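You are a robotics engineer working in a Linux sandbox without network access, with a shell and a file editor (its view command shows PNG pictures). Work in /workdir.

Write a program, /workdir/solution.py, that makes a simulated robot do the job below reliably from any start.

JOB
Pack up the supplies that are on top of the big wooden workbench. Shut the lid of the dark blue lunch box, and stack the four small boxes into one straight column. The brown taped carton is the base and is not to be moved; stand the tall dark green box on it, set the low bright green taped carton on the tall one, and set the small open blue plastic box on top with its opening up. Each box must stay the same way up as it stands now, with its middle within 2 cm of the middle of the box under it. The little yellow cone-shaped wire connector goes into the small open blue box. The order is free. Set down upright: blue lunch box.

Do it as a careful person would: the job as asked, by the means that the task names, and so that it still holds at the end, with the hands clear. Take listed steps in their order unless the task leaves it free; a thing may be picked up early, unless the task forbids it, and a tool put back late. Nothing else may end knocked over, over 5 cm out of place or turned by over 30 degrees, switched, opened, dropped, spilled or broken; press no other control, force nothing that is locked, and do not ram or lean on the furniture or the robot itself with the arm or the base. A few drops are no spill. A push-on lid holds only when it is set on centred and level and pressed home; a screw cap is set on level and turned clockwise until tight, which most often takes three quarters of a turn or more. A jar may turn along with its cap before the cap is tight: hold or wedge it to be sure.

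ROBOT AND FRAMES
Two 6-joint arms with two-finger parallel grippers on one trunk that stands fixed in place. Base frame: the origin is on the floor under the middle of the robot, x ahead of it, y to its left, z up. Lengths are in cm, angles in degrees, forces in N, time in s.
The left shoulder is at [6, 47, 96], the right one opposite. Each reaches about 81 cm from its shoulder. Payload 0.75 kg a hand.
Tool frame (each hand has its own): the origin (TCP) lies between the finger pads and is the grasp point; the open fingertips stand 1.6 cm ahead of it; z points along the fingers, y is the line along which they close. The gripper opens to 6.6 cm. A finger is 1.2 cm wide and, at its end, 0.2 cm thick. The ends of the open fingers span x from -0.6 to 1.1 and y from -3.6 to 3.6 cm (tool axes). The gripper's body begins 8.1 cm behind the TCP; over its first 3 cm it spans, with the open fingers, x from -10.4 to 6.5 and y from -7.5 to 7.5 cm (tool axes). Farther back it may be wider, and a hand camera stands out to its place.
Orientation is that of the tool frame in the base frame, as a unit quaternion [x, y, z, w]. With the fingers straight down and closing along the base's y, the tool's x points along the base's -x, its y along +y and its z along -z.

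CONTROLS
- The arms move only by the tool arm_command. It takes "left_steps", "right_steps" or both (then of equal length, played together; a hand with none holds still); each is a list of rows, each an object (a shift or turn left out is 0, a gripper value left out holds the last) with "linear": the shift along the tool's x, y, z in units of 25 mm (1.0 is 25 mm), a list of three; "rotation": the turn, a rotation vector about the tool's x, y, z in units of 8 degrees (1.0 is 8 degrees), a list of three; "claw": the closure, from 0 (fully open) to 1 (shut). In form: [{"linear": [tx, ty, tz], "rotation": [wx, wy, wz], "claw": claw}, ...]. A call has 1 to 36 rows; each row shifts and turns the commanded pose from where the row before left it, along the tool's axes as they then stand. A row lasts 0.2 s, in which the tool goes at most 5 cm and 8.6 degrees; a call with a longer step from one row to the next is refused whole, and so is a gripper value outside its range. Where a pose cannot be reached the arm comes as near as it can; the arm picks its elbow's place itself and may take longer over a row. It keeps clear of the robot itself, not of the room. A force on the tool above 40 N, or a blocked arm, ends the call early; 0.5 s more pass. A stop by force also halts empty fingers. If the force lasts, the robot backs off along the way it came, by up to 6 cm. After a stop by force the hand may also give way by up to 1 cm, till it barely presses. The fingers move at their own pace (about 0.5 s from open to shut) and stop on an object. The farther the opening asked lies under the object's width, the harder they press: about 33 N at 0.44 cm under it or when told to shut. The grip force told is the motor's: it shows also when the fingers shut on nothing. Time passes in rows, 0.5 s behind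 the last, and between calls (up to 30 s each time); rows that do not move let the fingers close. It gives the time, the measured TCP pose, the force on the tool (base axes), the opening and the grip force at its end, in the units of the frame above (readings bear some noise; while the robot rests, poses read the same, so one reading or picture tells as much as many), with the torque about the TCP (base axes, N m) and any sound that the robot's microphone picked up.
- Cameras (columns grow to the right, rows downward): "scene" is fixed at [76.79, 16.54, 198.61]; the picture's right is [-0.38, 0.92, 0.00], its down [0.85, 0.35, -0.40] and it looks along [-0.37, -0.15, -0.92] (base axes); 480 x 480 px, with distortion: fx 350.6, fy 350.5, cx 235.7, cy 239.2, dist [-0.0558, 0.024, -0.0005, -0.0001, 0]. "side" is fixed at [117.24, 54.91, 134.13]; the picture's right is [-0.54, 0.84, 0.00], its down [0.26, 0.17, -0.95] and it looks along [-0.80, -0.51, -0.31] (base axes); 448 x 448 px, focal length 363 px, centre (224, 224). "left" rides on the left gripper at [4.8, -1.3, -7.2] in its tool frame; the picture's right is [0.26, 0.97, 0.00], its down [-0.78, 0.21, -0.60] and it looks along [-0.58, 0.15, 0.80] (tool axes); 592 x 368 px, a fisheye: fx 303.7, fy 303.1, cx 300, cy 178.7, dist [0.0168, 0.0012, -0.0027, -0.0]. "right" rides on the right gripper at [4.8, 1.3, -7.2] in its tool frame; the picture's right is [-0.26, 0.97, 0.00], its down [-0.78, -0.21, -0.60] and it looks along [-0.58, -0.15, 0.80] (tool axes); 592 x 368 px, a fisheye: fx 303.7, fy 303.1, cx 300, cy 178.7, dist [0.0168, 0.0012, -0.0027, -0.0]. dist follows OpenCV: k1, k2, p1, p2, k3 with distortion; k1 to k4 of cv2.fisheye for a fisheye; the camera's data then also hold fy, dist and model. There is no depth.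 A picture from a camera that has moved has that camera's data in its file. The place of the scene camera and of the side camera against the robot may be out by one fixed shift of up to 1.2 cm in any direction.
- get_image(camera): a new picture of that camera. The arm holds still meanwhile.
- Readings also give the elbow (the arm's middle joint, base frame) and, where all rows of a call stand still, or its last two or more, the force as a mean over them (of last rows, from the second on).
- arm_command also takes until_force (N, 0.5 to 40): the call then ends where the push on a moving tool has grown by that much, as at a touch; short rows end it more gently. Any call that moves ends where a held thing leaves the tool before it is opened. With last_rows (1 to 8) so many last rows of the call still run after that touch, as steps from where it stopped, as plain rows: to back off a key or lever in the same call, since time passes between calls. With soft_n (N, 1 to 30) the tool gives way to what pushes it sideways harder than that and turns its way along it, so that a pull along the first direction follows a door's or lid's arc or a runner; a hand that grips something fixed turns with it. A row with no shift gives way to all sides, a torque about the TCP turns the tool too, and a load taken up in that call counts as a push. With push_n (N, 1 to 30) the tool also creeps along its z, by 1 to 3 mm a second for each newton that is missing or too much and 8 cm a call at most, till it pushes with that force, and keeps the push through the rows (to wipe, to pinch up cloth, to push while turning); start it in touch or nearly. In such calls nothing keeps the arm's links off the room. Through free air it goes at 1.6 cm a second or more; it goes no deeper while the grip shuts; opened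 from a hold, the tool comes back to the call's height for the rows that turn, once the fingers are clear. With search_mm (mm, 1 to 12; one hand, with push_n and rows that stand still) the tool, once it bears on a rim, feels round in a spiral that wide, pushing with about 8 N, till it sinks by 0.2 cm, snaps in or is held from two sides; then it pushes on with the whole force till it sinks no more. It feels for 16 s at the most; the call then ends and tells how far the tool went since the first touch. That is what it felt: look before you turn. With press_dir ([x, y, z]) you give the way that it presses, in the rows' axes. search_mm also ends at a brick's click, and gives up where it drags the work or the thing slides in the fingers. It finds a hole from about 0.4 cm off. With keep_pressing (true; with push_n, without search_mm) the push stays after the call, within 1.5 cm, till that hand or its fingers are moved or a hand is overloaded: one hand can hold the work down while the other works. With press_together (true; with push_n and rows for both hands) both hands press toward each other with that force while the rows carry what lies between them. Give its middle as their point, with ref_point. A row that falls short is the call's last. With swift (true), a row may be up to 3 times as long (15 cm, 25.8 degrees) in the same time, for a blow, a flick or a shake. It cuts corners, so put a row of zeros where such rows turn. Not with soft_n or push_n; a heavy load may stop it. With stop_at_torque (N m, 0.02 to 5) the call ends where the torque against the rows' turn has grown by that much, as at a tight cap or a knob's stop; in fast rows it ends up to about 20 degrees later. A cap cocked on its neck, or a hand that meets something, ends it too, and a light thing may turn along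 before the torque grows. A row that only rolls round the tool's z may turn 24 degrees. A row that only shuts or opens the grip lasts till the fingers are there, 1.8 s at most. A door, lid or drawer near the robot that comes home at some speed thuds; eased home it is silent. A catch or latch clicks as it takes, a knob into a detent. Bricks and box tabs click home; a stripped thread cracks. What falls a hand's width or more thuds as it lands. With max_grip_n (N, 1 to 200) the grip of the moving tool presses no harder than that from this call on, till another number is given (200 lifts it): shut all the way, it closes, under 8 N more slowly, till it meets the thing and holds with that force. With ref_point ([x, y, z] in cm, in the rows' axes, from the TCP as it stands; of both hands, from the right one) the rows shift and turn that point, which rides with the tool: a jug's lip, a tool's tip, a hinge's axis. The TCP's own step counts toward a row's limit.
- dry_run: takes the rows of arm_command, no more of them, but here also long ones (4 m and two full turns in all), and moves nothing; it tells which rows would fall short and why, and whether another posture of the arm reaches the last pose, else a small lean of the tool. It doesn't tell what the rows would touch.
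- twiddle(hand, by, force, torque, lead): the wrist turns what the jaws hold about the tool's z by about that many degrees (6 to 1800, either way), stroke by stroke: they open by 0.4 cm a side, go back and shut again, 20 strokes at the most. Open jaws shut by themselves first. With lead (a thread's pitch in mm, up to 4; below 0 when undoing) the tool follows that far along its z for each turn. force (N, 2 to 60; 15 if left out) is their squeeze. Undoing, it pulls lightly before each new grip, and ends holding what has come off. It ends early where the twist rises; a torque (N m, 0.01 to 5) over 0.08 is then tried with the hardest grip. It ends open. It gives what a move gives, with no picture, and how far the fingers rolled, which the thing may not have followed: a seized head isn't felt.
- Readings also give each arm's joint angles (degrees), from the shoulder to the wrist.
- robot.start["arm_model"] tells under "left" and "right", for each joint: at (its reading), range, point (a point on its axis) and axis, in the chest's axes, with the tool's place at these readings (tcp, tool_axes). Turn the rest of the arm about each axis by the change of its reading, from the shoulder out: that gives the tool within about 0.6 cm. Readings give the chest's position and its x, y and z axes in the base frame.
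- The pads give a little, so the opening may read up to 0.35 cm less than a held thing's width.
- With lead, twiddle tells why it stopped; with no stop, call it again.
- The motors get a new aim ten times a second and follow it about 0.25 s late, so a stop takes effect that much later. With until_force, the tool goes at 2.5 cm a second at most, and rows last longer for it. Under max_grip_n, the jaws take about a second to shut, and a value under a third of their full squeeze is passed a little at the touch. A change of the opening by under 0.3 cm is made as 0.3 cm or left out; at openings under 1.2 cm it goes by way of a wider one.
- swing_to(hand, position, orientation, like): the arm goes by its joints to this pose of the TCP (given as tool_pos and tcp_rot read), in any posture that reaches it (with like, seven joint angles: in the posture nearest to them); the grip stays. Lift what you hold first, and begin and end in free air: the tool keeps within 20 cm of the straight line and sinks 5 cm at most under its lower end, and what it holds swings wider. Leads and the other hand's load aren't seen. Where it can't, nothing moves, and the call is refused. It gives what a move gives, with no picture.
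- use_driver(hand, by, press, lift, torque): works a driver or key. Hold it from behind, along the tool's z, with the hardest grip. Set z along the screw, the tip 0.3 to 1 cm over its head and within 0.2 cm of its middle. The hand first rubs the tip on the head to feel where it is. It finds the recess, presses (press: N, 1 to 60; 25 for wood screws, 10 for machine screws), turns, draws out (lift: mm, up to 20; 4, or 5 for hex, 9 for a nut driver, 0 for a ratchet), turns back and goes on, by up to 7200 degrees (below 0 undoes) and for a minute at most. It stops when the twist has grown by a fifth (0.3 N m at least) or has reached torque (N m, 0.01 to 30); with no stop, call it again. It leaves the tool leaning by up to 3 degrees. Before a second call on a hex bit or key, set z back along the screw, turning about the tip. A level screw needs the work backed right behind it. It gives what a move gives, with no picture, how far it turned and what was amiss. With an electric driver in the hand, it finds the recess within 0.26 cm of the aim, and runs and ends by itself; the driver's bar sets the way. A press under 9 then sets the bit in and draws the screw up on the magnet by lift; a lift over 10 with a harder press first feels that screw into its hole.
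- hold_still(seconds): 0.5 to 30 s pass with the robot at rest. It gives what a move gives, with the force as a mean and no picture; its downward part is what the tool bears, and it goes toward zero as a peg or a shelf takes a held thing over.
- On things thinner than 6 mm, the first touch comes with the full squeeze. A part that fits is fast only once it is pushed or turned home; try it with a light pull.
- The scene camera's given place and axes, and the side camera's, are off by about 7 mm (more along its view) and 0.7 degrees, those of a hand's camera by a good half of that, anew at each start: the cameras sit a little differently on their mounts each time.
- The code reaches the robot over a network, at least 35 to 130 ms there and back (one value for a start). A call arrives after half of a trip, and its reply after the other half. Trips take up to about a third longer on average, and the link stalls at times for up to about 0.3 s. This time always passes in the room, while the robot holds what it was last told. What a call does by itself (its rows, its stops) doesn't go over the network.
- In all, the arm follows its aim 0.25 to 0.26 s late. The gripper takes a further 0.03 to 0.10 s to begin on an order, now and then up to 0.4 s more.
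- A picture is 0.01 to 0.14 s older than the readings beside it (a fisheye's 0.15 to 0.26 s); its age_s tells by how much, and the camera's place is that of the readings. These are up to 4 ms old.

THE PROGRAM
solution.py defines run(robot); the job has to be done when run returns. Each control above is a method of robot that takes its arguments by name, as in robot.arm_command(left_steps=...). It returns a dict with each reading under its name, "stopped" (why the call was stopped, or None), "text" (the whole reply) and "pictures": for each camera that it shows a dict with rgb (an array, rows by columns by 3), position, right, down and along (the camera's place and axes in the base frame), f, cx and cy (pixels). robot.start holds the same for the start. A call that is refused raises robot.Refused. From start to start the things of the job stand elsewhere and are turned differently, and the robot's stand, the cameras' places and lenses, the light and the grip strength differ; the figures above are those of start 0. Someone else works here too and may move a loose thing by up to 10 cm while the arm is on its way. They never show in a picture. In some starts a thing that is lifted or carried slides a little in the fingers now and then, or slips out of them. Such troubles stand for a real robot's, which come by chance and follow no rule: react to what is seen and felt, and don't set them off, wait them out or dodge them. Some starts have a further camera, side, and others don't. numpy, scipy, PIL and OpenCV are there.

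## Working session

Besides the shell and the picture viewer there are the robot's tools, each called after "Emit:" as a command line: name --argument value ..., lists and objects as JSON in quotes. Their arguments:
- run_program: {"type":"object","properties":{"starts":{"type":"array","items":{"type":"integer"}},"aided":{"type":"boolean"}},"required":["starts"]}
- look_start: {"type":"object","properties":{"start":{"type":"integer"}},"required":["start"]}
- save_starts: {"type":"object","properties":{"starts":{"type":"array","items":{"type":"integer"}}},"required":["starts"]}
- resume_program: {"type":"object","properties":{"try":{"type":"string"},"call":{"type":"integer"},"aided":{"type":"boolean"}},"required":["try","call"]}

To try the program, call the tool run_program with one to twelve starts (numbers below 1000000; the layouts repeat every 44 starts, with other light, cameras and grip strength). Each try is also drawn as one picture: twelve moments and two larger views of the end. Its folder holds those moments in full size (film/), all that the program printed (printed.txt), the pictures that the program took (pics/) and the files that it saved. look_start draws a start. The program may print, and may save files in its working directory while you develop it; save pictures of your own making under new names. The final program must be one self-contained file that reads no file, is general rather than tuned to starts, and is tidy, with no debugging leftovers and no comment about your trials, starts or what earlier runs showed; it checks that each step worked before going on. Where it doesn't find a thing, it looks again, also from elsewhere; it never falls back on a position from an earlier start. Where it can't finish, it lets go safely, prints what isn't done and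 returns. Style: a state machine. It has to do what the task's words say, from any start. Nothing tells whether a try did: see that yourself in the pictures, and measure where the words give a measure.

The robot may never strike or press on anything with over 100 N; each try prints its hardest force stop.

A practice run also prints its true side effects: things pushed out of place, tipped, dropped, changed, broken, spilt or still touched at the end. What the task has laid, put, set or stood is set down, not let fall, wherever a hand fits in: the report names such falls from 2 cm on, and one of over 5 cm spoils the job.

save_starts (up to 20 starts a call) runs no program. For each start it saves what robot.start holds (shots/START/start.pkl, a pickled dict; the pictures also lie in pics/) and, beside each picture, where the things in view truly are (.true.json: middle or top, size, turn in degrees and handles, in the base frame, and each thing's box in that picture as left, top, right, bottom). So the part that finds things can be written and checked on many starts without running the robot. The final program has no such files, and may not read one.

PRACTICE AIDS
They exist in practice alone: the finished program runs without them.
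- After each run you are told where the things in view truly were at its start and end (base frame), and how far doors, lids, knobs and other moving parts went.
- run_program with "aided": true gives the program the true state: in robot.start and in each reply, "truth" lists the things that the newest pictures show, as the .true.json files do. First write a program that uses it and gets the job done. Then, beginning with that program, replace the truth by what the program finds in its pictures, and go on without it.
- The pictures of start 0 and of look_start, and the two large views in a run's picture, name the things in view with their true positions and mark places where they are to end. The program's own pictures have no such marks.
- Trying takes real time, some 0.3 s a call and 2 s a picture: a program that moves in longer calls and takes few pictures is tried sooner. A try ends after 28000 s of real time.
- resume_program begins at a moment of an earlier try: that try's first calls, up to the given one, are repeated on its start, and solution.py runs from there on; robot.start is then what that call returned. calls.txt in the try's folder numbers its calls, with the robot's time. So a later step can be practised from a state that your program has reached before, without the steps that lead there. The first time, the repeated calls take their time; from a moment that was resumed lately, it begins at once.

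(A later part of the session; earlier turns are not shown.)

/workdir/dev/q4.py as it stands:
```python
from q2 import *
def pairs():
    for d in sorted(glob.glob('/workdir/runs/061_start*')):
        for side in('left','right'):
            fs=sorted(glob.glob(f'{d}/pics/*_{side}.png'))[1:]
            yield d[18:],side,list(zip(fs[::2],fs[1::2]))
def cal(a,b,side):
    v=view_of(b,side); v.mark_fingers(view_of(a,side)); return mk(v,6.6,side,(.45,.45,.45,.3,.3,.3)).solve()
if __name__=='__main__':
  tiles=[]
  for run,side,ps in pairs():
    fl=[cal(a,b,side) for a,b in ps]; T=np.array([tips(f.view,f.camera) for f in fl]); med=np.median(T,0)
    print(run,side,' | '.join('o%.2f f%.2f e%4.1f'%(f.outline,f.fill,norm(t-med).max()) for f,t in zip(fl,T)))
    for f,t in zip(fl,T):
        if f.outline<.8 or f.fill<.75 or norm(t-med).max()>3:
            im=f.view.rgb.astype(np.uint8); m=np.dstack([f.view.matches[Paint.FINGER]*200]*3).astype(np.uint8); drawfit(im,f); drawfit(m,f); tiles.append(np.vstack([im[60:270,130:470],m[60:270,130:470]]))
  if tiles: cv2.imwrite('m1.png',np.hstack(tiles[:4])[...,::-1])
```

```bash
cd /workdir/dev; cat parts/60_plan.py
```

```text
# ---------------------------------------------------------------------------------- planning

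EITHER_END = pose_of(axes=turn(2, [0, 180]))


def gaps(balls, blocks):
    """The least distance of each set of balls from the blocks."""
    gap = np.full(balls.shape[:-2], 50.0)
    for pose, size in blocks:
        out = np.abs((balls[..., :3] - pose[:3, 3]) @ pose[:3, :3]) - size / 2
        distances = norm(np.maximum(out, 0)) + np.minimum(out.max(-1), 0) - balls[..., 3]
        gap = np.minimum(gap, distances.min(-1))
    return gap


def heights(balls):
    return (balls[..., 2] - balls[..., 3]).min(-1) - BENCH


def strain(joints):
    """The cost of postures that are stretched, folded or near the wrist's dead point."""
    elbow, wrist = joints[..., 2], np.abs(joints[..., 4])
    cost = (4 * ramp(elbow, 60, 28) ** 2 + 10 * ramp(elbow, 43, 28) ** 2 + 3 * ramp(elbow, 135, 165) ** 2
            + 0.5 * ramp(wrist, 14, 4) + 0.5 * ramp(wrist, 70, 120))
    return np.where(allowed(joints), cost, np.inf)


def posture_costs(arm, poses, blocks, opening=WIDE_OPEN, room=2.5, least=0.25):
    """The cost of putting the tool at each of these poses: `room` around it is ample."""
    joints = arm.joints_at(poses)
    costs = strain(joints)
    reached = np.isfinite(costs)
    balls = arm.balls_at(joints[reached], opening)
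    gap = np.minimum(gaps(balls, blocks), heights(balls) + np.minimum(1.5 * heights(balls), 1.2))
    costs[reached] += np.where(gap > least, 4 * ramp(gap, room, least) ** 2, np.inf)
    return costs


def pitched(yaw, pitch):
    """The tool's axes when it points along yaw, dipped by pitch, with its camera underneath."""
    return turn(2, yaw) @ turn(1, 90 + np.asarray(pitch))


def backed(poses, distance):
    return poses @ pose_of(-np.multiply.outer(distance, Z))


@dataclass
class Grasps:
    """Ways to grip a thing: the tool's poses in the thing's frame, how far back along its fingers
    the hand is clear of the thing, and their costs; the opening, and the weight to be borne."""
    poses: np.ndarray
    gates: np.ndarray
    costs: np.ndarray
    opening: float
    weight: float = 0.0

    def __getitem__(self, index):
        return Grasps(self.poses[index], self.gates[index], self.costs[index], self.opening, self.weight)

    def overload(self, arm, places):
        """Per place of the thing and per grasp, from 0 to 1 as the shoulder nears its limit."""
        joints = arm.joints_at(places[..., None, :, :] @ self.poses)
        return np.nan_to_num(ramp(burden(joints, self.weight), STRENGTH - 0.07, STRENGTH + 0.01))

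    def access(self, arm, places, blocks):
        """Per place of the thing and per grasp, the cost of going in, lifting and backing out."""
        tools = places[..., None, :, :] @ self.poses
        costs = np.array([posture_costs(arm, poses, blocks, self.opening) for poses in
                          (tools, arm.raised(tools, 2), backed(tools, self.gates / 2),
                           backed(tools, self.gates + 1))])
        return costs.max(0) + 0.3 * costs.mean(0) + self.overload(arm, places)


def box_grasps(box, off_centre_cost):
    """Grips across the box's width near its top, from its near end or from above."""
    length, _, height = box.size
    depths = (2.5, 4) if height > 10 else (1.5, 2.8) if height > 5 else (1.1, 1.7)
    backs = np.linspace(-1, 1, 7) * (length / 2 - 0.9)
    pitch, back, depth = grid(np.r_[12:40:4, 40:91:10], backs, depths).T
    poses = pose_of(np.c_[-back, 0 * back, height / 2 - depth], pitched(0, pitch))
    slope = np.radians(pitch)
    past_end, past_top = (length / 2 - back + 1.8) / (np.cos(slope) + 1e-6), (depth + 1.8) / np.sin(slope)
    gates = 1.8 + np.minimum(past_end, past_top)
    costs = off_centre_cost * (back / 3) ** 2 + 0.2 * (depth == depths[0]) + 0.5 * (back < 0)
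    body = carry_balls(poses, hand_balls(WIDE_OPEN)[24:])
    clear = ((back >= 0) | (pitch >= 50)) & (gaps(body, [(np.eye(4), box.size)]) > 1)
    clear &= heights(body) + BENCH + height / 2 > 0.15
    return Grasps(poses, gates, costs, WIDE_OPEN, box.weight)[clear]


def connector_grasps():
    """Grips from any side, with the fingertips just above the bench."""
    yaw, pitch = grid(np.arange(0, 360, 15), np.arange(40, 91, 10)).T
    poses = pose_of(axes=pitched(yaw, pitch))
    poses = shifted(poses, -poses[:, :3, :3] @ (FINGERTIP - 0.7 * Z) - 0.1 * Z)
    on_wings = np.sin(np.radians(yaw)) ** 2
    costs = 0.4 * on_wings + 1.5 * on_wings ** 3 + 0.01 * np.abs(pitch - 70)
    return Grasps(poses, np.full(len(yaw), 5.0), costs, 4.0)


def drop_poses(box, away):
    """Tool poses, in the open box's frame, with the fingertips in it; and their costs.

    The hand leans from the heading `away` in that frame, or from the nearer end of the box.
    The fingers go no deeper than half way, as they widen and would wedge in it.
    """
    end = away - wrap(away, 180)
    way, tilt, roll, along, depth = grid(np.linspace(end, away, 3), np.arange(0, 46, 7.5), [-90, 0, 90],
                                         np.arange(-1, 3.1, 0.5), np.arange(2.6, 3.7, 0.5)).T
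    axes = pitched(way, 90 - tilt) @ turn(2, roll + way - end)
    tips = np.outer(along, turn(2, end) @ X) + np.outer(box.size[2] / 2 - depth, Z)
    poses = pose_of(tips - axes @ FINGERTIP, axes)
    points = carry(poses, finger_edges(RELEASE_OPENING + 0.5, 26)[:, :2].reshape(-1, 3))
    room = np.maximum((box.size[:2] / 2 - 0.27 - np.abs(points[..., :2])).min(-1),
                      points[..., 2] - box.size[2] / 2).min(-1)
    fall = depth.max() - depth
    costs = 1.5 * ramp(room, 0.9, 0.3) + 2 * fall + 3 * fall ** 2
    return Grasps(poses, depth + 1.8, costs, RELEASE_OPENING)[room > 0.3]


def pulling_touches(box, side):
    """Two ways to draw a box towards one of its long sides with one finger's pad: hooked behind
    the other side, or laid on the top. With each comes how far to aim below it."""
    _, width, height = box.size / 2
    for opening, offsets, depth, press, pitches, rolls in (
            (WIDE_OPEN, [-width - 0.6, -width - 1.1], 1.2, 0.0, np.arange(40, 66, 5), np.arange(0, 41, 10)),
            (3.6, [width - 1.0], -0.3, 2.8, [30], [75])):
        yaws, backs = np.arange(0, 71, 7.5), [0, 1.5, 2.5, 3.4]
        yaw, pitch, roll, back, offset = grid(yaws, pitches, rolls, backs, offsets).T
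        axes = pitched(-side * yaw, pitch) @ turn(2, -side * roll)
        tips = np.c_[-back, side * offset, np.full_like(back, height - depth)]
        poses = pose_of(tips - axes @ (FINGERTIP - side * Y * opening / 2), axes)
        points = np.pad(finger_edges(opening, 26).reshape(-1, 3), ((0, 0), (0, 1)))
        room = gaps(carry_balls(poses, np.r_[points, hand_balls(opening)]), [(np.eye(4), box.size)])
        gates = 1.8 + (depth + 1.8) / np.sin(np.radians(pitch))
        costs = ramp(room, 0.6, 0.2) + press * (1 + 0.1 * back)
        yield Grasps(poses, gates, costs, opening)[room > 0.15], press


def easing_shift(world, arm, box):
    """The shift along the bench that brings a gripped box near enough for the shoulder to lift it."""
    slant, length = grid(np.arange(-60, 61, 15), np.arange(0, 8.1, 0.5)).T
    shifts = turn(2, heading(arm.shoulder - box.middle) + slant) @ X * length[:, None]
    tools, blocks = shifted(arm.pose, shifts), world.obstacles(box)
    lanes = shifted(box.pose, np.multiply.outer([0.3, 0.6, 1], shifts))
    gap = gaps(carry_balls(lanes, box.balls()), blocks).min(0)
    free = (gap >= min(gap[0], 1.2)) & (box.corners(lanes[-1])[..., 0].min(-1) > world.front)
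    excess = np.maximum(burden(arm.joints_at(tools), box.weight) - STRENGTH + 0.04, 0)
    costs = 150 * excess + 0.3 * length + 0.3 * posture_costs(arm, tools, blocks, arm.opening)
    return shifts[np.where(free & np.isfinite(costs), costs, np.inf).argmin()]


def lid_arc(world, arm):
    """The poses in which the shut fingers push the lid over from behind, and their cost."""
    box = world.lunch_box
    angles = np.r_[LID_OPEN, np.arange(LID_OPEN, 19, -5), 5]
    touches = np.outer(3.2 + 2 * ramp(angles, 70, 20), X) + LID_THICKNESS * Z
    tips = carry(box.pose @ lid_pose(angles), touches[:, None])[:, 0]
    tips[0] -= 3.5 * box.pose[:3, 0]
    tips[-2, :2] = tips[-1, :2]
    facing = heading(box.pose[:3, 0])
    radial = wrap(heading(box.middle - arm.shoulder) - facing)
    yaw, first, last = grid([0, np.clip(radial, -20, 20)], [25, 35, 45], [55, 65, 75]).T[..., None]
    axes = pitched(facing + yaw, last + (first - last) * ramp(angles, 20, LID_OPEN))
    poses = pose_of(tips - axes @ FINGERTIP, axes)
    costs = posture_costs(arm, poses, world.obstacles(box), 0).max(-1)
    costs += (np.abs(first - 35) + np.abs(last - 75))[:, 0] / 50
    return poses[costs.argmin()], costs.min()


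@dataclass
class Transfer:
    """One arm takes a thing from where it stands, with one grasp, to the column or the bench.

    With `press` the thing is not gripped but pulled along the bench.
    """
    cost: float
    arm: Arm
    thing: Thing
    start: np.ndarray
    grasp: Grasps
    place: np.ndarray = None
    support: Thing = None
    press: float = None
    joints_at_grip: np.ndarray = None


def cheapest(options):
    return min(options, key=lambda option: option.cost)


class Planner:
    """Chooses the next transfer. A layout maps things to poses, which may be still to come."""

    DETOUR = 2.5
    USUAL_FETCH = 4.5
    TIGHT = 9.0
    HOPELESS = 20.0
    PULL_LENGTH = 6.5

    def __init__(self, world, unstacking=False):
        self.world = world
        self.fixed = world.obstacles(*world.boxes, world.connector)
        self.layout = {thing: thing.pose for thing in world.placed() if thing is not world.lunch_box}
        self.pending = [box for box in world.boxes
                        if box not in world.column or (unstacking and box is world.pile[-1])]
        self.grasps = {box: box_grasps(box, 0.4 if box is world.open_box else 1.2) for box in self.pending}
        for grasps in self.grasps.values():
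            grasps.costs += world.whims(len(grasps.costs))

    def blocks(self, layout, *without):
        return self.fixed + [(pose, thing.size) for thing, pose in layout.items() if thing not in without]

    def ahead(self, layout, box):
        """The layout when it is this box's turn to go on to the column."""
        layout = dict(layout)
        for earlier in self.pending[:self.pending.index(box)]:
            support = self.world.under(earlier)
            layout[earlier] = shifted(layout[support], Z * (support.size[2] + earlier.size[2]) / 2)
        return layout

    def take(self, arm, box, layout):
        """The box's pose with either end towards the hand, and the cost of each grasp on each."""
        ends = layout[box] @ EITHER_END
        return ends, self.grasps[box].access(arm, ends, self.blocks(layout, box)) + self.grasps[box].costs

    def put(self, arm, box):
        """The box's poses on the column in every heading, and the cost of each grasp at each."""
        layout, support = self.ahead(self.layout, box), self.world.under(box)
        yaws = np.arange(0, 360, 7.5)
        places = layout[support] @ pose_of(Z * (support.size[2] + box.size[2]) / 2, turn(2, yaws))
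        grasps = self.grasps[box]
        costs = grasps.access(arm, places, self.blocks(layout, box)) + 5 * grasps.overload(arm, places) ** 4
        return places, costs + 0.5 * np.abs(np.sin(np.radians(yaws)))[:, None]

    def stack(self, arm, box):
        """This arm's best transfer of a box straight to the column."""
        (ends, take), (places, put) = self.take(arm, box, self.layout), self.put(arm, box)
        costs = take.min(0) + put.min(0)
        best = costs.argmin()
        return Transfer(costs[best], arm, box, ends[take[:, best].argmin()], self.grasps[box][best],
                        places[put[:, best].argmin()], self.world.under(box))

    def drop(self, arm, layout):
        """How the arm best reaches into the open box, and the cost."""
        box = self.world.open_box
        drops = drop_poses(box, heading(layout[box][:3, 3] - arm.shoulder) - heading(layout[box][:3, 0]))
        blocks = self.blocks(layout, box, self.world.connector)
        costs = drops.costs + 0.5 * drops.access(arm, layout[box], blocks)
        return drops[costs.argmin()], costs.min()

    def fetch(self, layout):
        """The best transfer of the connector to the open box."""
        connector, grasps, options = self.world.connector, connector_grasps(), []
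        for arm in self.world.arms:
            costs = grasps.access(arm, layout[connector], self.blocks(layout, connector)) + grasps.costs
            if np.isfinite(costs.min()):
                costs += self.drop(arm, layout)[1]
            options.append(Transfer(costs.min(), arm, connector, layout[connector], grasps[costs.argmin()]))
        return cheapest(options)

    def fetches(self, layout):
        """The connector's transfer before each of the boxes that are still to be stacked."""
        return [self.fetch(self.ahead(layout, box)) for box in self.pending]

    def grip_cost(self, box, layout):
        """How hard a box will be to grip when its turn comes."""
        later = self.ahead(layout, box)
        return min(self.HOPELESS, *[self.take(arm, box, later)[1].min() for arm in self.world.arms])

    def pull(self, layout):
        """The best way to draw the low box, which the base can hem in, out sideways."""
        box = self.world.low_box
        blocks, best = self.blocks(layout, box), Transfer(np.inf, None, box, None, None)
        for slant, end, side in itertools.product((0, -45, 45), layout[box] @ EITHER_END, (-1, 1)):
            if slant and best.cost < self.TIGHT:
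                break
            way = shifted(end, np.outer([0, 0.5, 1], side * self.PULL_LENGTH * turn(2, slant) @ end[:3, 1]))
            gap = gaps(carry_balls(way, box.balls()), blocks)
            if gap[1:].min() < min(gap[0], 1.5) - 0.5 or box.corners(way[-1])[:, 0].min() < self.world.front:
                continue
            after = self.grip_cost(box, {**layout, box: way[-1]})
            for arm, (touches, press) in itertools.product(self.world.arms, pulling_touches(box, side)):
                costs = touches.access(arm, way, blocks).max(0) + touches.costs + 0.1 * after
                costs += self.world.whims(len(costs))
                if costs.min() < best.cost:
                    best = Transfer(costs.min(), arm, box, end, touches[costs.argmin()], way[-1], press=press)
        return best

    def hindrances(self, layout):
        """How hard each thing will be to get at when its turn comes."""
        world, costs = self.world, {box: self.grip_cost(box, layout) for box in self.pending}
        if costs.get(world.low_box, 0) > self.TIGHT:
            costs[world.low_box] = min(costs[world.low_box], self.TIGHT + 0.5 * self.pull(layout).cost)
        if world.connector in layout:
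            excess = cheapest(self.fetches(layout)).cost - self.USUAL_FETCH
            costs[world.connector] = np.clip(excess, 0, self.HOPELESS)
        return costs

    def free_spots(self, box):
        """Poses on the bench among the things of the job, in every heading, and their costs."""
        front = self.world.front
        x, y, yaw = grid(np.arange(front + 3, CLUTTER_X - 8, 2.5), np.arange(-45, 46, 3.0),
                         np.arange(0, 360, 15.0)).T
        spots = pose_of(np.c_[x, y, np.full_like(x, BENCH + box.size[2] / 2)], turn(2, yaw))
        spots = spots.reshape(-1, 24, 4, 4)
        foot = carry_balls(spots, box.balls()[box.balls()[:, 2] < 0.01 - box.size[2] / 2] + [0, 0, 1, 0])
        gap = gaps(foot, self.blocks(self.layout, box))
        return spots, np.where((foot[..., 0].min(-1) > front) & (gap > 2), 2 * ramp(gap, 5, 2), np.inf)

    def by_spot(self, arm, box, spots, blocks, costs):
        """For each spot, the best of the grasps with these costs elsewhere, and its whole cost."""
        chosen = np.argsort(costs)[:24]
        chosen = chosen[costs[chosen] <= costs.min() + 2]
        table = np.full(spots.shape[:2] + (len(chosen),), np.inf)
        if np.isfinite(costs.min()):
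            radial = heading(spots[..., :3, 3] - arm.shoulder)
            facing = np.abs(wrap(heading(spots[..., :3, 0]) - radial)) < 110
            table[facing] = self.grasps[box][chosen].access(arm, spots[facing], blocks) + costs[chosen]
        return chosen[table.argmin(-1)], table.min(-1)

    def set_aside(self, box, limit=np.inf):
        """The best transfer of a box to a spot on the bench from which it can go on, or None.

        Its cost takes in the way on to the column and what the other things are hindered by then.
        """
        spots, costs = self.free_spots(box)
        spots[np.isinf(costs)] = np.nan
        later = self.blocks(self.ahead(self.layout, box), box)
        onward = np.min([self.by_spot(arm, box, spots, later, self.put(arm, box)[1].min(0)
                                      + self.grasps[box].costs)[1] for arm in self.world.arms], axis=0)
        costs += np.minimum(onward, np.roll(onward, 12, 1)) + self.DETOUR
        transfer = None
        for arm in self.world.arms:
            ends, take = self.take(arm, box, self.layout)
            grasps, totals = self.by_spot(arm, box, spots, self.blocks(self.layout, box), take.min(0))
            totals += costs
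            for _ in range(10):
                best = np.unravel_index(totals.argmin(), totals.shape)
                if totals[best] >= limit:
                    break
                hindrances = self.hindrances({**self.layout, box: spots[best]})
                cost = totals[best] + sum(hindrances.values()) - hindrances[box]
                if cost < limit:
                    limit, end = cost, ends[take[:, grasps[best]].argmin()]
                    transfer = Transfer(cost, arm, box, end, self.grasps[box][grasps[best]], spots[best])
                totals[norm(spots[..., :2, 3] - spots[best][:2, 3]) < 7] = np.inf
        return transfer

    def hems_in(self, top, box):
        """Whether a box could be both taken and put in its place, were the top box out of its way."""
        layout = {thing: pose for thing, pose in self.layout.items() if thing is not top}
        costs = [(self.take(arm, box, layout)[1].min(), self.put(arm, box)[1].min())
                 for arm in self.world.arms]
        return np.isfinite(costs).any(0).all()

    def clear_top(self):
        top = self.world.pile[-1]
        transfer = Planner(self.world, unstacking=True).set_aside(top)
        if transfer is None:
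            raise Trouble(f"no arm can take the {top.name} off the column")
        return transfer

    def next_transfer(self):
        """The connector or the next box, unless it pays to move some box on the bench first."""
        arms, first, top = self.world.arms, self.pending[0], self.world.pile[-1]
        if top in self.pending[1:]:
            return self.clear_top()
        fetches = self.fetches(self.layout) if self.world.connector in self.layout else []
        fetch_now = fetches and fetches[0].cost < cheapest(fetches).cost + 0.5
        if fetch_now and fetches[0].cost < self.USUAL_FETCH + self.DETOUR:
            return fetches[0]
        direct = cheapest(self.stack(arm, first) for arm in arms)
        hindrances = self.hindrances(self.layout)
        transfer, gain = fetches[0] if fetch_now else direct, 0
        for box in self.pending:
            least = min((self.put(arm, box)[1] + self.grasps[box].costs).min() for arm in arms)
            own = min(direct.cost, 2 * self.HOPELESS) if box is first else least + hindrances[box]
            cost = own + sum(hindrances.values()) - hindrances[box]
            detour = self.set_aside(box, cost - gain) if cost - gain > least + self.DETOUR else None
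            if detour:
                transfer, gain = detour, cost - detour.cost
        low_box = self.world.low_box
        if not gain and self.TIGHT < hindrances.get(low_box, 0) < self.grip_cost(low_box, self.layout):
            return self.pull(self.layout)
        if np.isfinite(transfer.cost):
            return transfer
        if top is self.world.base or not self.hems_in(top, first):
            raise Trouble(f"no arm can take the {first.name} to the column")
        return self.clear_top()
```

```bash
cd /workdir/dev; cat q2.py; cat dbg.py dbg_run.py; cat x11.py; ls ../runs | tail -30
```

```text
from vis import *
from PIL import Image
class R: start=pickle.load(open('/workdir/shots/0/start.pkl','rb'))
MOUNT={s:Arm(R,s).given_mount for s in('left','right')}
def view_of(f,side):
    p=json.load(open(f[:-3]+'json')); p['rgb']=np.array(Image.open(f).convert('RGB')); v=View(p,side); v.pose=MOUNT[side]; return v
def mk(v,o,side,d=(.35,.35,.35,.3,.3,.3)): return Fit(v,fingertips(o),np.eye(4),np.zeros(6),np.diag(d),MOUNT[side][:3,3])
PTS=np.array([(0.3,-3.3,1.6),(0.3,3.3,1.6),(0,-3.6,-1.2),(0,3.6,-1.2)])
def tips(v,cam): return v.pixels(carry(inverse(cam),PTS))
if __name__=='__main__':
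  k=int(sys.argv[1]); res={}
  for run,side,fs in pickle.load(open('calset.pkl','rb'))[k::2]:
    vs=[(view_of(f,side),o) for f,o in fs]; al=[]
    for v,o in vs:
        rows=[]
        for a in range(30):
            f=mk(v,o,side); f.state=RANDOM.normal(size=6)*min(a,1)*(1 if a<10 else 1.4); f.polish((14,10,6,4,3,3)); rows.append((f.outline,f.fill,f.state,f.camera))
        al.append(rows)
    best=None
    for rows in al:
        st=max(rows,key=lambda r:r[0])[2]; fl=[]
        for v,o in vs: f=mk(v,o,side); f.state=st; fl.append(f.polish((2,2)))
        sc=np.mean([f.outline for f in fl])
        if best is None or sc>best[0]: best=(sc,np.median([tips(v,f.camera) for f in fl],0),[f.outline for f in fl],np.median([f.state for f in fl],0))
    res[run,side]=(best,[[(r[0],r[1],norm(tips(vs[0][0],r[3])-best[1]).max(),norm(r[2])) for r in rows] for rows in al])
  pickle.dump(res,open(f'cal{k}.pkl','wb'))


# ---- debug tail
import pickle, time, traceback
np.set_printoptions(linewidth=200, suppress=True, precision=2)
NAMES = {'brown carton': 'box of cabinet screws', 'tall dark green box': 'screw box', 'bright green carton': 'box of brads',
         'open blue box': 'wall box', 'wire connector': 'wire connector', 'lunch box': 'lunch box'}
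LOG = open('log.txt', 'w')
def log(*a): print(*a, file=LOG, flush=True)
class Proxy:
    def __init__(s, robot): s.r = robot; s.start = robot.start; s.Refused = robot.Refused; s.n = 0; s.calls = [('start', {}, robot.start)]; s.truth = {}; s.seen(robot.start); s.pic = 0
    def seen(s, o):
        for t in o.get('truth', []) or []:
            if t['centre'][0] < 78 or t['name'] != 'wire connector': s.truth[t['name']] = t
    def __getattr__(s, n):
        def f(**k):
            o = getattr(s.r, n)(**k); s.n += 1; s.seen(o)
            if n != 'get_image':
                h = k.get('hand') or ('left' if 'left_steps' in k else 'right')
                extra = [l for l in o['text'].split('\n') if not l.startswith(('stops so far', 'stopped in', 'left_', 'right_', 'chest', 'time_s', 'left joints', 'right joints', 'truth'))]
                log('  #%d t%.0f %s %s' % (s.n, o['time_s'], h[0], len(k.get(h + '_steps', [])) or n), np.array(o[h + '_tool_pos']), 'q', np.delete(o[h + '_joint angles'], 2).round().astype(int),
                    'F', np.round(o[h + '_ft_force']).astype(int), 'w', o[h + '_gripper_width'], o[h + '_finger_force'], {a: b for a, b in k.items() if n == 'arm_command' and 'steps' not in a} or '', o['stopped'] or '', str(extra)[:300] if extra else '')
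            else: s.pic += 1; log('  #%d pic %s' % (s.n, k['camera']))
            return o
        return f
FITS = []
def drawfit(im, f, col=(255, 0, 255)):
    rel = f.relative(f.state); eye = inverse(rel)[:3, 3]
    for e in f.shape.edges:
        m, h = e.middle, e.half
        if max((eye - m) @ a for a in e.faces) > 0:
            uv = f.view.pixels(carry(rel, m + np.linspace(-1, 1, 9)[:, None] * h))
            if np.abs(uv).max() < 3000: cv2.polylines(im, [(uv * 8).astype(np.int32)], False, col, 1, cv2.LINE_AA, 3)
def instrument(P):
    import copy
    def wrapm(cls, name, after=None, before=None):
        old = getattr(cls, name)
        def new(self, *a, **k):
            if before: before(self, *a, **k)
            r = old(self, *a, **k)
            if after: after(self, r, *a, **k)
            return r
        setattr(cls, name, new)
    def init_after(f, r, *a, **k): f.made = (P.n, f.view.pose.copy(), f.view.open.copy() if f.view.fisheye else None)
    wrapm(Fit, '__init__', init_after)
    def polish_after(f, r, *a, **k):
        if not f.view.fisheye or len(f.shape.edges) == 6 and f.outline <= .9: return
        im = getattr(f.view, 'im', None)
        if im is None: im = f.view.im = (f.view.rgb * (0.7 + 0.3 * f.view.open[..., None])).astype(np.uint8); f.view.k = 0
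        drawfit(im, f, (255, 0, 255) if sound(f) else (255, 0, 0)); f.view.k += 1
        txt = '#%d f%.2f s%.2f o%.2f x%.1f' % (P.n, f.fill, f.shown, f.outline, norm(f.state))
        cv2.putText(im, txt, (3, 368 - 16 * f.view.k + 10), 0, 0.5, (0, 0, 0), 3); cv2.putText(im, txt, (3, 368 - 16 * f.view.k + 10), 0, 0.5, (255, 255, 0), 1)
        cv2.imwrite('fit%03d.jpg' % P.n, im[..., ::-1])
        log('    fit', f.shape.size, txt, 'pose', f.pose[:3, 3], 'yaw%.1f lean%.1f' % (heading(f.pose[:3, 0]), lean(f.pose)), 'cam', (f.state @ f.doubt.T)[6:])
        if DUMP: pickle.dump(dict(rgb=f.view.rgb.astype(np.uint8), view={k: getattr(f.view, k) for k in ('focal', 'centre', 'fisheye', 'distortion')}, pose=f.made[1], open=f.made[2] > .5, size=f.shape.size, guess=f.guess, doubt=f.doubt, pivot=f.pivot, blocks=f.blocks, balls=f.balls, state=f.state), open('fit%03d_%d.pkl' % (P.n, f.view.k), 'wb'))
    wrapm(Fit, 'polish', lambda f, r, *a: len(f.shape.edges) == 6 and polish_after(f, r)); wrapm(Fit, 'solve', lambda f, r: polish_after(r, r))
    def follow_after(arm, r, path, *a, **k): log('    follow miss', between(arm.pose_at(path[-1]), arm.pose), 'dq', arm.joints - path[-1], 'moved', (path[-1] - path[0]).round(1))
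    wrapm(Arm, 'follow', follow_after)
    wrapm(Eyes, 'hand_view', lambda e, r, arm: log('    crept', between(arm.pose_at(arm.j0), arm.pose)), lambda e, arm: setattr(arm, 'j0', arm.joints))
    def tr(name):
        t = P.truth.get(NAMES[name]); return '' if not t else 'truth %s yaw %s tilt %s' % (t['centre'], t.get('yaw'), t.get('tilt'))
    def survey_after(e, r, *a, **k):
        for t in a[1]: log('    survey', t.name, None if t.pose is None else (t.middle, round(float(heading(t.pose[:3, 0])))), tr(t.name))
        log('    missing', [t.name for t in r])
    wrapm(Eyes, 'survey', survey_after)
    def spilt_after(e, r, view):
        box = e.world.open_box; mouth = grid(*[cells(l - 1, 0.2) for l in box.size[:2]], [box.size[2] / 2]); red, green, blue = view.sample(view.rgb, view.pixels(carry(inverse(view.pose) @ box.pose, mouth))[None])[0].T
        log('    == holds', r, 'count', (blue < 0.9 * green - 1).sum(), 'ray', box.middle - view.pose[:3, 3], tr('wire connector'), tr('open blue box'))
        cv2.imwrite('peek%03d.png' % P.n, view.rgb.astype(np.uint8)[..., ::-1])
    wrapm(Eyes, 'holds_connector', spilt_after)
    wrapm(Skills, 'measure_pile', lambda s, r: [log('    == pile', b.name, s.world.offset(b), tr(b.name)) for b in s.world.pile[1:]])
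    wrapm(Eyes, 'sight', lambda e, r, arm, thing, *a, **k: log('    sight', arm.side, thing.name, 'OK' if r else 'FAIL', 'err', arm.error, 'rel', (inverse(thing.pose) @ arm.pose)[:3, 3], tr(thing.name)))
    wrapm(Eyes, 'sight', lambda e, r, arm, thing: arm.load and log('    == held rel', (arm.pose @ arm.grip)[:3, 3] - thing.middle, 'true', P.truth.get(NAMES[arm.load.name]) and np.array(P.truth[NAMES[arm.load.name]]['centre']) - P.truth[NAMES[thing.name]]['centre']))
    wrapm(Skills, 'enter', before=lambda s, arm, thing, g, tol, **k: arm.load and log('    == drop', 'tips', carry(g.poses, FINGERTIP[None])[0], 'tilt %.1f' % (180 - lean(g.poses)), 'gate', g.gates))
    def enter_after(s, r, arm, thing, *a, **k):
        if arm.load:
            P.get_image(camera=arm.side); log('    == in: believed', (arm.pose @ arm.grip)[:3, 3] - thing.middle, 'tips', carry(inverse(thing.pose) @ arm.pose, FINGERTIP[None])[0], tr('wire connector'), tr(thing.name))
    wrapm(Skills, 'enter', enter_after)
    def tdesc(s, t): log('==', t.arm.side, t.thing.name, 'pitch %.0f' % np.degrees(np.arcsin(-t.grasp.poses[2, 2])), t.grasp.poses[:3, 3], 'gate %.1f' % t.grasp.gates, None if t.place is None else (t.place[:3, 3], round(float(heading(t.place[:3, 0])))), t.support and t.support.name)
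    wrapm(Skills, 'reach', before=tdesc)
    W = {}
    def g_after(e, now, w, box, prior):
        ref = e.world.under(box); a, b = P.truth.get(NAMES[box.name]), P.truth.get(NAMES[ref.name])
        ray = now[:3, 3] - (w.pose @ w.mount)[:3, 3]; h = ray * [1, 1, 0] / norm(ray[:2]); B = np.array([h, np.cross(Z, h), Z])
        er = None if not a or not b else [B @ ((p[:3, 3] - ref.middle) - (np.array(a['centre']) - b['centre'])) for p in (prior, W['seen'], now)]
        log('    watch', 'off', e.world.offset(box) + now[:3, 3] - box.middle, 'lean %.1f' % lean(now), 'd%.0f el%.0f' % (norm(ray), -np.degrees(np.arcsin(ray[2] / norm(ray)))), *([] if er is None else ['ERR prior', er[0], 'seen', er[1], 'fused', er[2], 'tilt', a.get('tilt')]))
    wrapm(Eyes, 'measure', lambda e, r, *a: W.update(seen=r)); wrapm(Eyes, 'gauge', g_after)
    wrapm(Arm, 'touch_down', lambda arm, r, goal, *a, **k: log('    == touched at %.1f above goal' % (arm.pose[2, 3] - goal[2, 3]), a))
    for st in State:
        if hasattr(Job, st.name.lower()): wrapm(Job, st.name.lower(), before=lambda j, n=st.name: log('=====', n, 'cpu %.0f' % time.process_time()))
    oldinit = Trouble.__init__
    def ti(s, *a): oldinit(s, *a); log('!!!!', *a)
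    Trouble.__init__ = ti
    return wrapm
DUMP = True
def run(robot):
    P = Proxy(robot); instrument(P)
    try: Job(P).run()
    except Exception: log(traceback.format_exc()); print(traceback.format_exc()[-700:])
def run(robot):
    P = Proxy(robot); instrument(P); j = Job(P); j.survey(); w = j.world
    for arm in w.arms:
        for k in range(3):
            w.setbacks = 3 * k
            box = sorted(w.boxes[1:], key=lambda box: norm(box.middle - arm.shoulder))[k == 2]
            try:
                j.skills.go(arm, viewpoints(w, arm, [(box, box.pose)], 36, 45, 7)[:4], 7.5)
                j.eyes.calibrate(arm)
            except Trouble as e: print(e)
        j.skills.park(arm)
059_start206
059_start207
059_start209
059_start210
059_start213
059_start217
059_start223
059_start229
059_start234
059_start236
060_start199
060_start200
060_start201
060_start203
060_start204
060_start205
060_start208
060_start211
060_start212
060_start214
060_start215
060_start216
061_start13
061_start176
061_start181
061_start186
061_start190
061_start199
061_start211
061_start212
```

```bash
cd /workdir/dev; cat vis.py | head -20; time python3 q4.py
```

```text
import sys,glob,pickle,json,time
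exec(''.join(open(f).read() for f in sorted(glob.glob('/workdir/dev/parts/[1-8]*.py'))))
from cam import truth,tile,pose,fk
SHAPES={'screw box':plain_box((8.5,6,15),Paint.GLOSSY_DARK,.2),'wall box':plain_box((9.5,5.7,7),Paint.GLOSSY_BLUE,.25,.27),
 'box of brads':taped_carton((9,5,4),Paint.GREEN,Paint.GREEN_SIDE,2.45,1.83),'box of cabinet screws':taped_carton((11,7,6),Paint.BROWN,Paint.BROWN_SIDE,2.42,2.75)}
def tp(t): return pose_of(t['centre'],turn(2,t['yaw']))
def drawfit(im,f,sc=1,off=(0,0),col=(255,0,255)):
    rel=f.relative(f.state); eye=inverse(rel)[:3,3]
    for e in f.shape.edges:
        m,h=e.middle,e.half
        if max((eye-m)@a for a in e.faces)>0:
            uv=f.view.pixels(carry(rel,m+np.linspace(-1,1,9)[:,None]*h))
            if np.abs(uv).max()<3000: cv2.polylines(im,[(((uv-off+.5)*sc-.5)*8).astype(np.int32)],False,col,1,cv2.LINE_AA,3)
def crop(f,size=300,text=''):
    uv=f.view.pixels(carry(f.relative(f.state),f.shape.points)); H,W=f.view.rgb.shape[:2]; uv=np.clip(uv,0,[W,H])
    lo,hi=uv.min(0),uv.max(0); h=int((hi-lo).max()*.62+5); c=((lo+hi)/2).astype(int)
    im=cv2.copyMakeBorder(f.view.rgb.astype(np.uint8),400,400,400,400,0)[c[1]-h+400:c[1]+h+400,c[0]-h+400:c[0]+h+400]
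    im=cv2.resize(im,(size,size),interpolation=cv2.INTER_CUBIC); drawfit(im,f,size/(2*h),c-h)
    cv2.putText(im,text,(3,14),0,0.45,(255,255,255),3);cv2.putText(im,text,(3,14),0,0.45,(200,0,0),1); return im
def finger_mask(view,tool,w):
start13 left o0.97 f0.83 e 0.0 | o0.96 f0.82 e 0.9 | o0.97 f0.78 e 0.1
start13 right o1.00 f0.79 e 0.0 | o1.00 f0.81 e 0.3 | o0.99 f0.81 e 0.8
start176 left o0.96 f0.81 e 0.3 | o0.98 f0.79 e 0.0 | o0.99 f0.76 e 0.6
start176 right o1.00 f0.82 e 0.9 | o1.00 f0.82 e 0.1 | o1.00 f0.70 e 0.5
start181 left o0.88 f0.83 e 0.2 | o0.98 f0.82 e 0.1 | o0.92 f0.84 e 0.1
start181 right o0.96 f0.84 e 0.1 | o0.97 f0.85 e 0.0 | o0.95 f0.84 e 0.9
start186 left o0.99 f0.86 e 0.0 | o0.92 f0.84 e 0.5 | o0.92 f0.88 e 0.5
start186 right o0.98 f0.81 e 0.0 | o0.96 f0.79 e 1.1 | o0.98 f0.82 e 0.1
start190 left o0.95 f0.84 e 0.1 | o0.86 f0.83 e 0.0 | o0.91 f0.83 e 1.1
start190 right o0.99 f0.80 e 0.7 | o1.00 f0.84 e 0.2 | o0.97 f0.81 e 0.1
start199 left o0.98 f0.81 e 0.0 | o0.97 f0.76 e 0.6 | o0.90 f0.76 e 1.0
start199 right o0.98 f0.83 e 0.1 | o0.97 f0.84 e 0.0 | o1.00 f0.82 e 1.1
start211 left o0.99 f0.84 e 0.0 | o1.00 f0.85 e 0.5 | o1.00 f0.85 e 0.3
start211 right o0.99 f0.81 e 0.1 | o1.00 f0.78 e 0.2 | o0.97 f0.73 e 0.2
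start212 left o0.95 f0.82 e 0.5 | o0.92 f0.80 e 0.1 | o0.86 f0.73 e21.1
start212 right o0.97 f0.87 e 0.1 | o0.98 f0.90 e 0.4 | o1.00 f0.85 e 0.4
real	0m39.138s
user	0m37.531s
sys	0m2.190s
```

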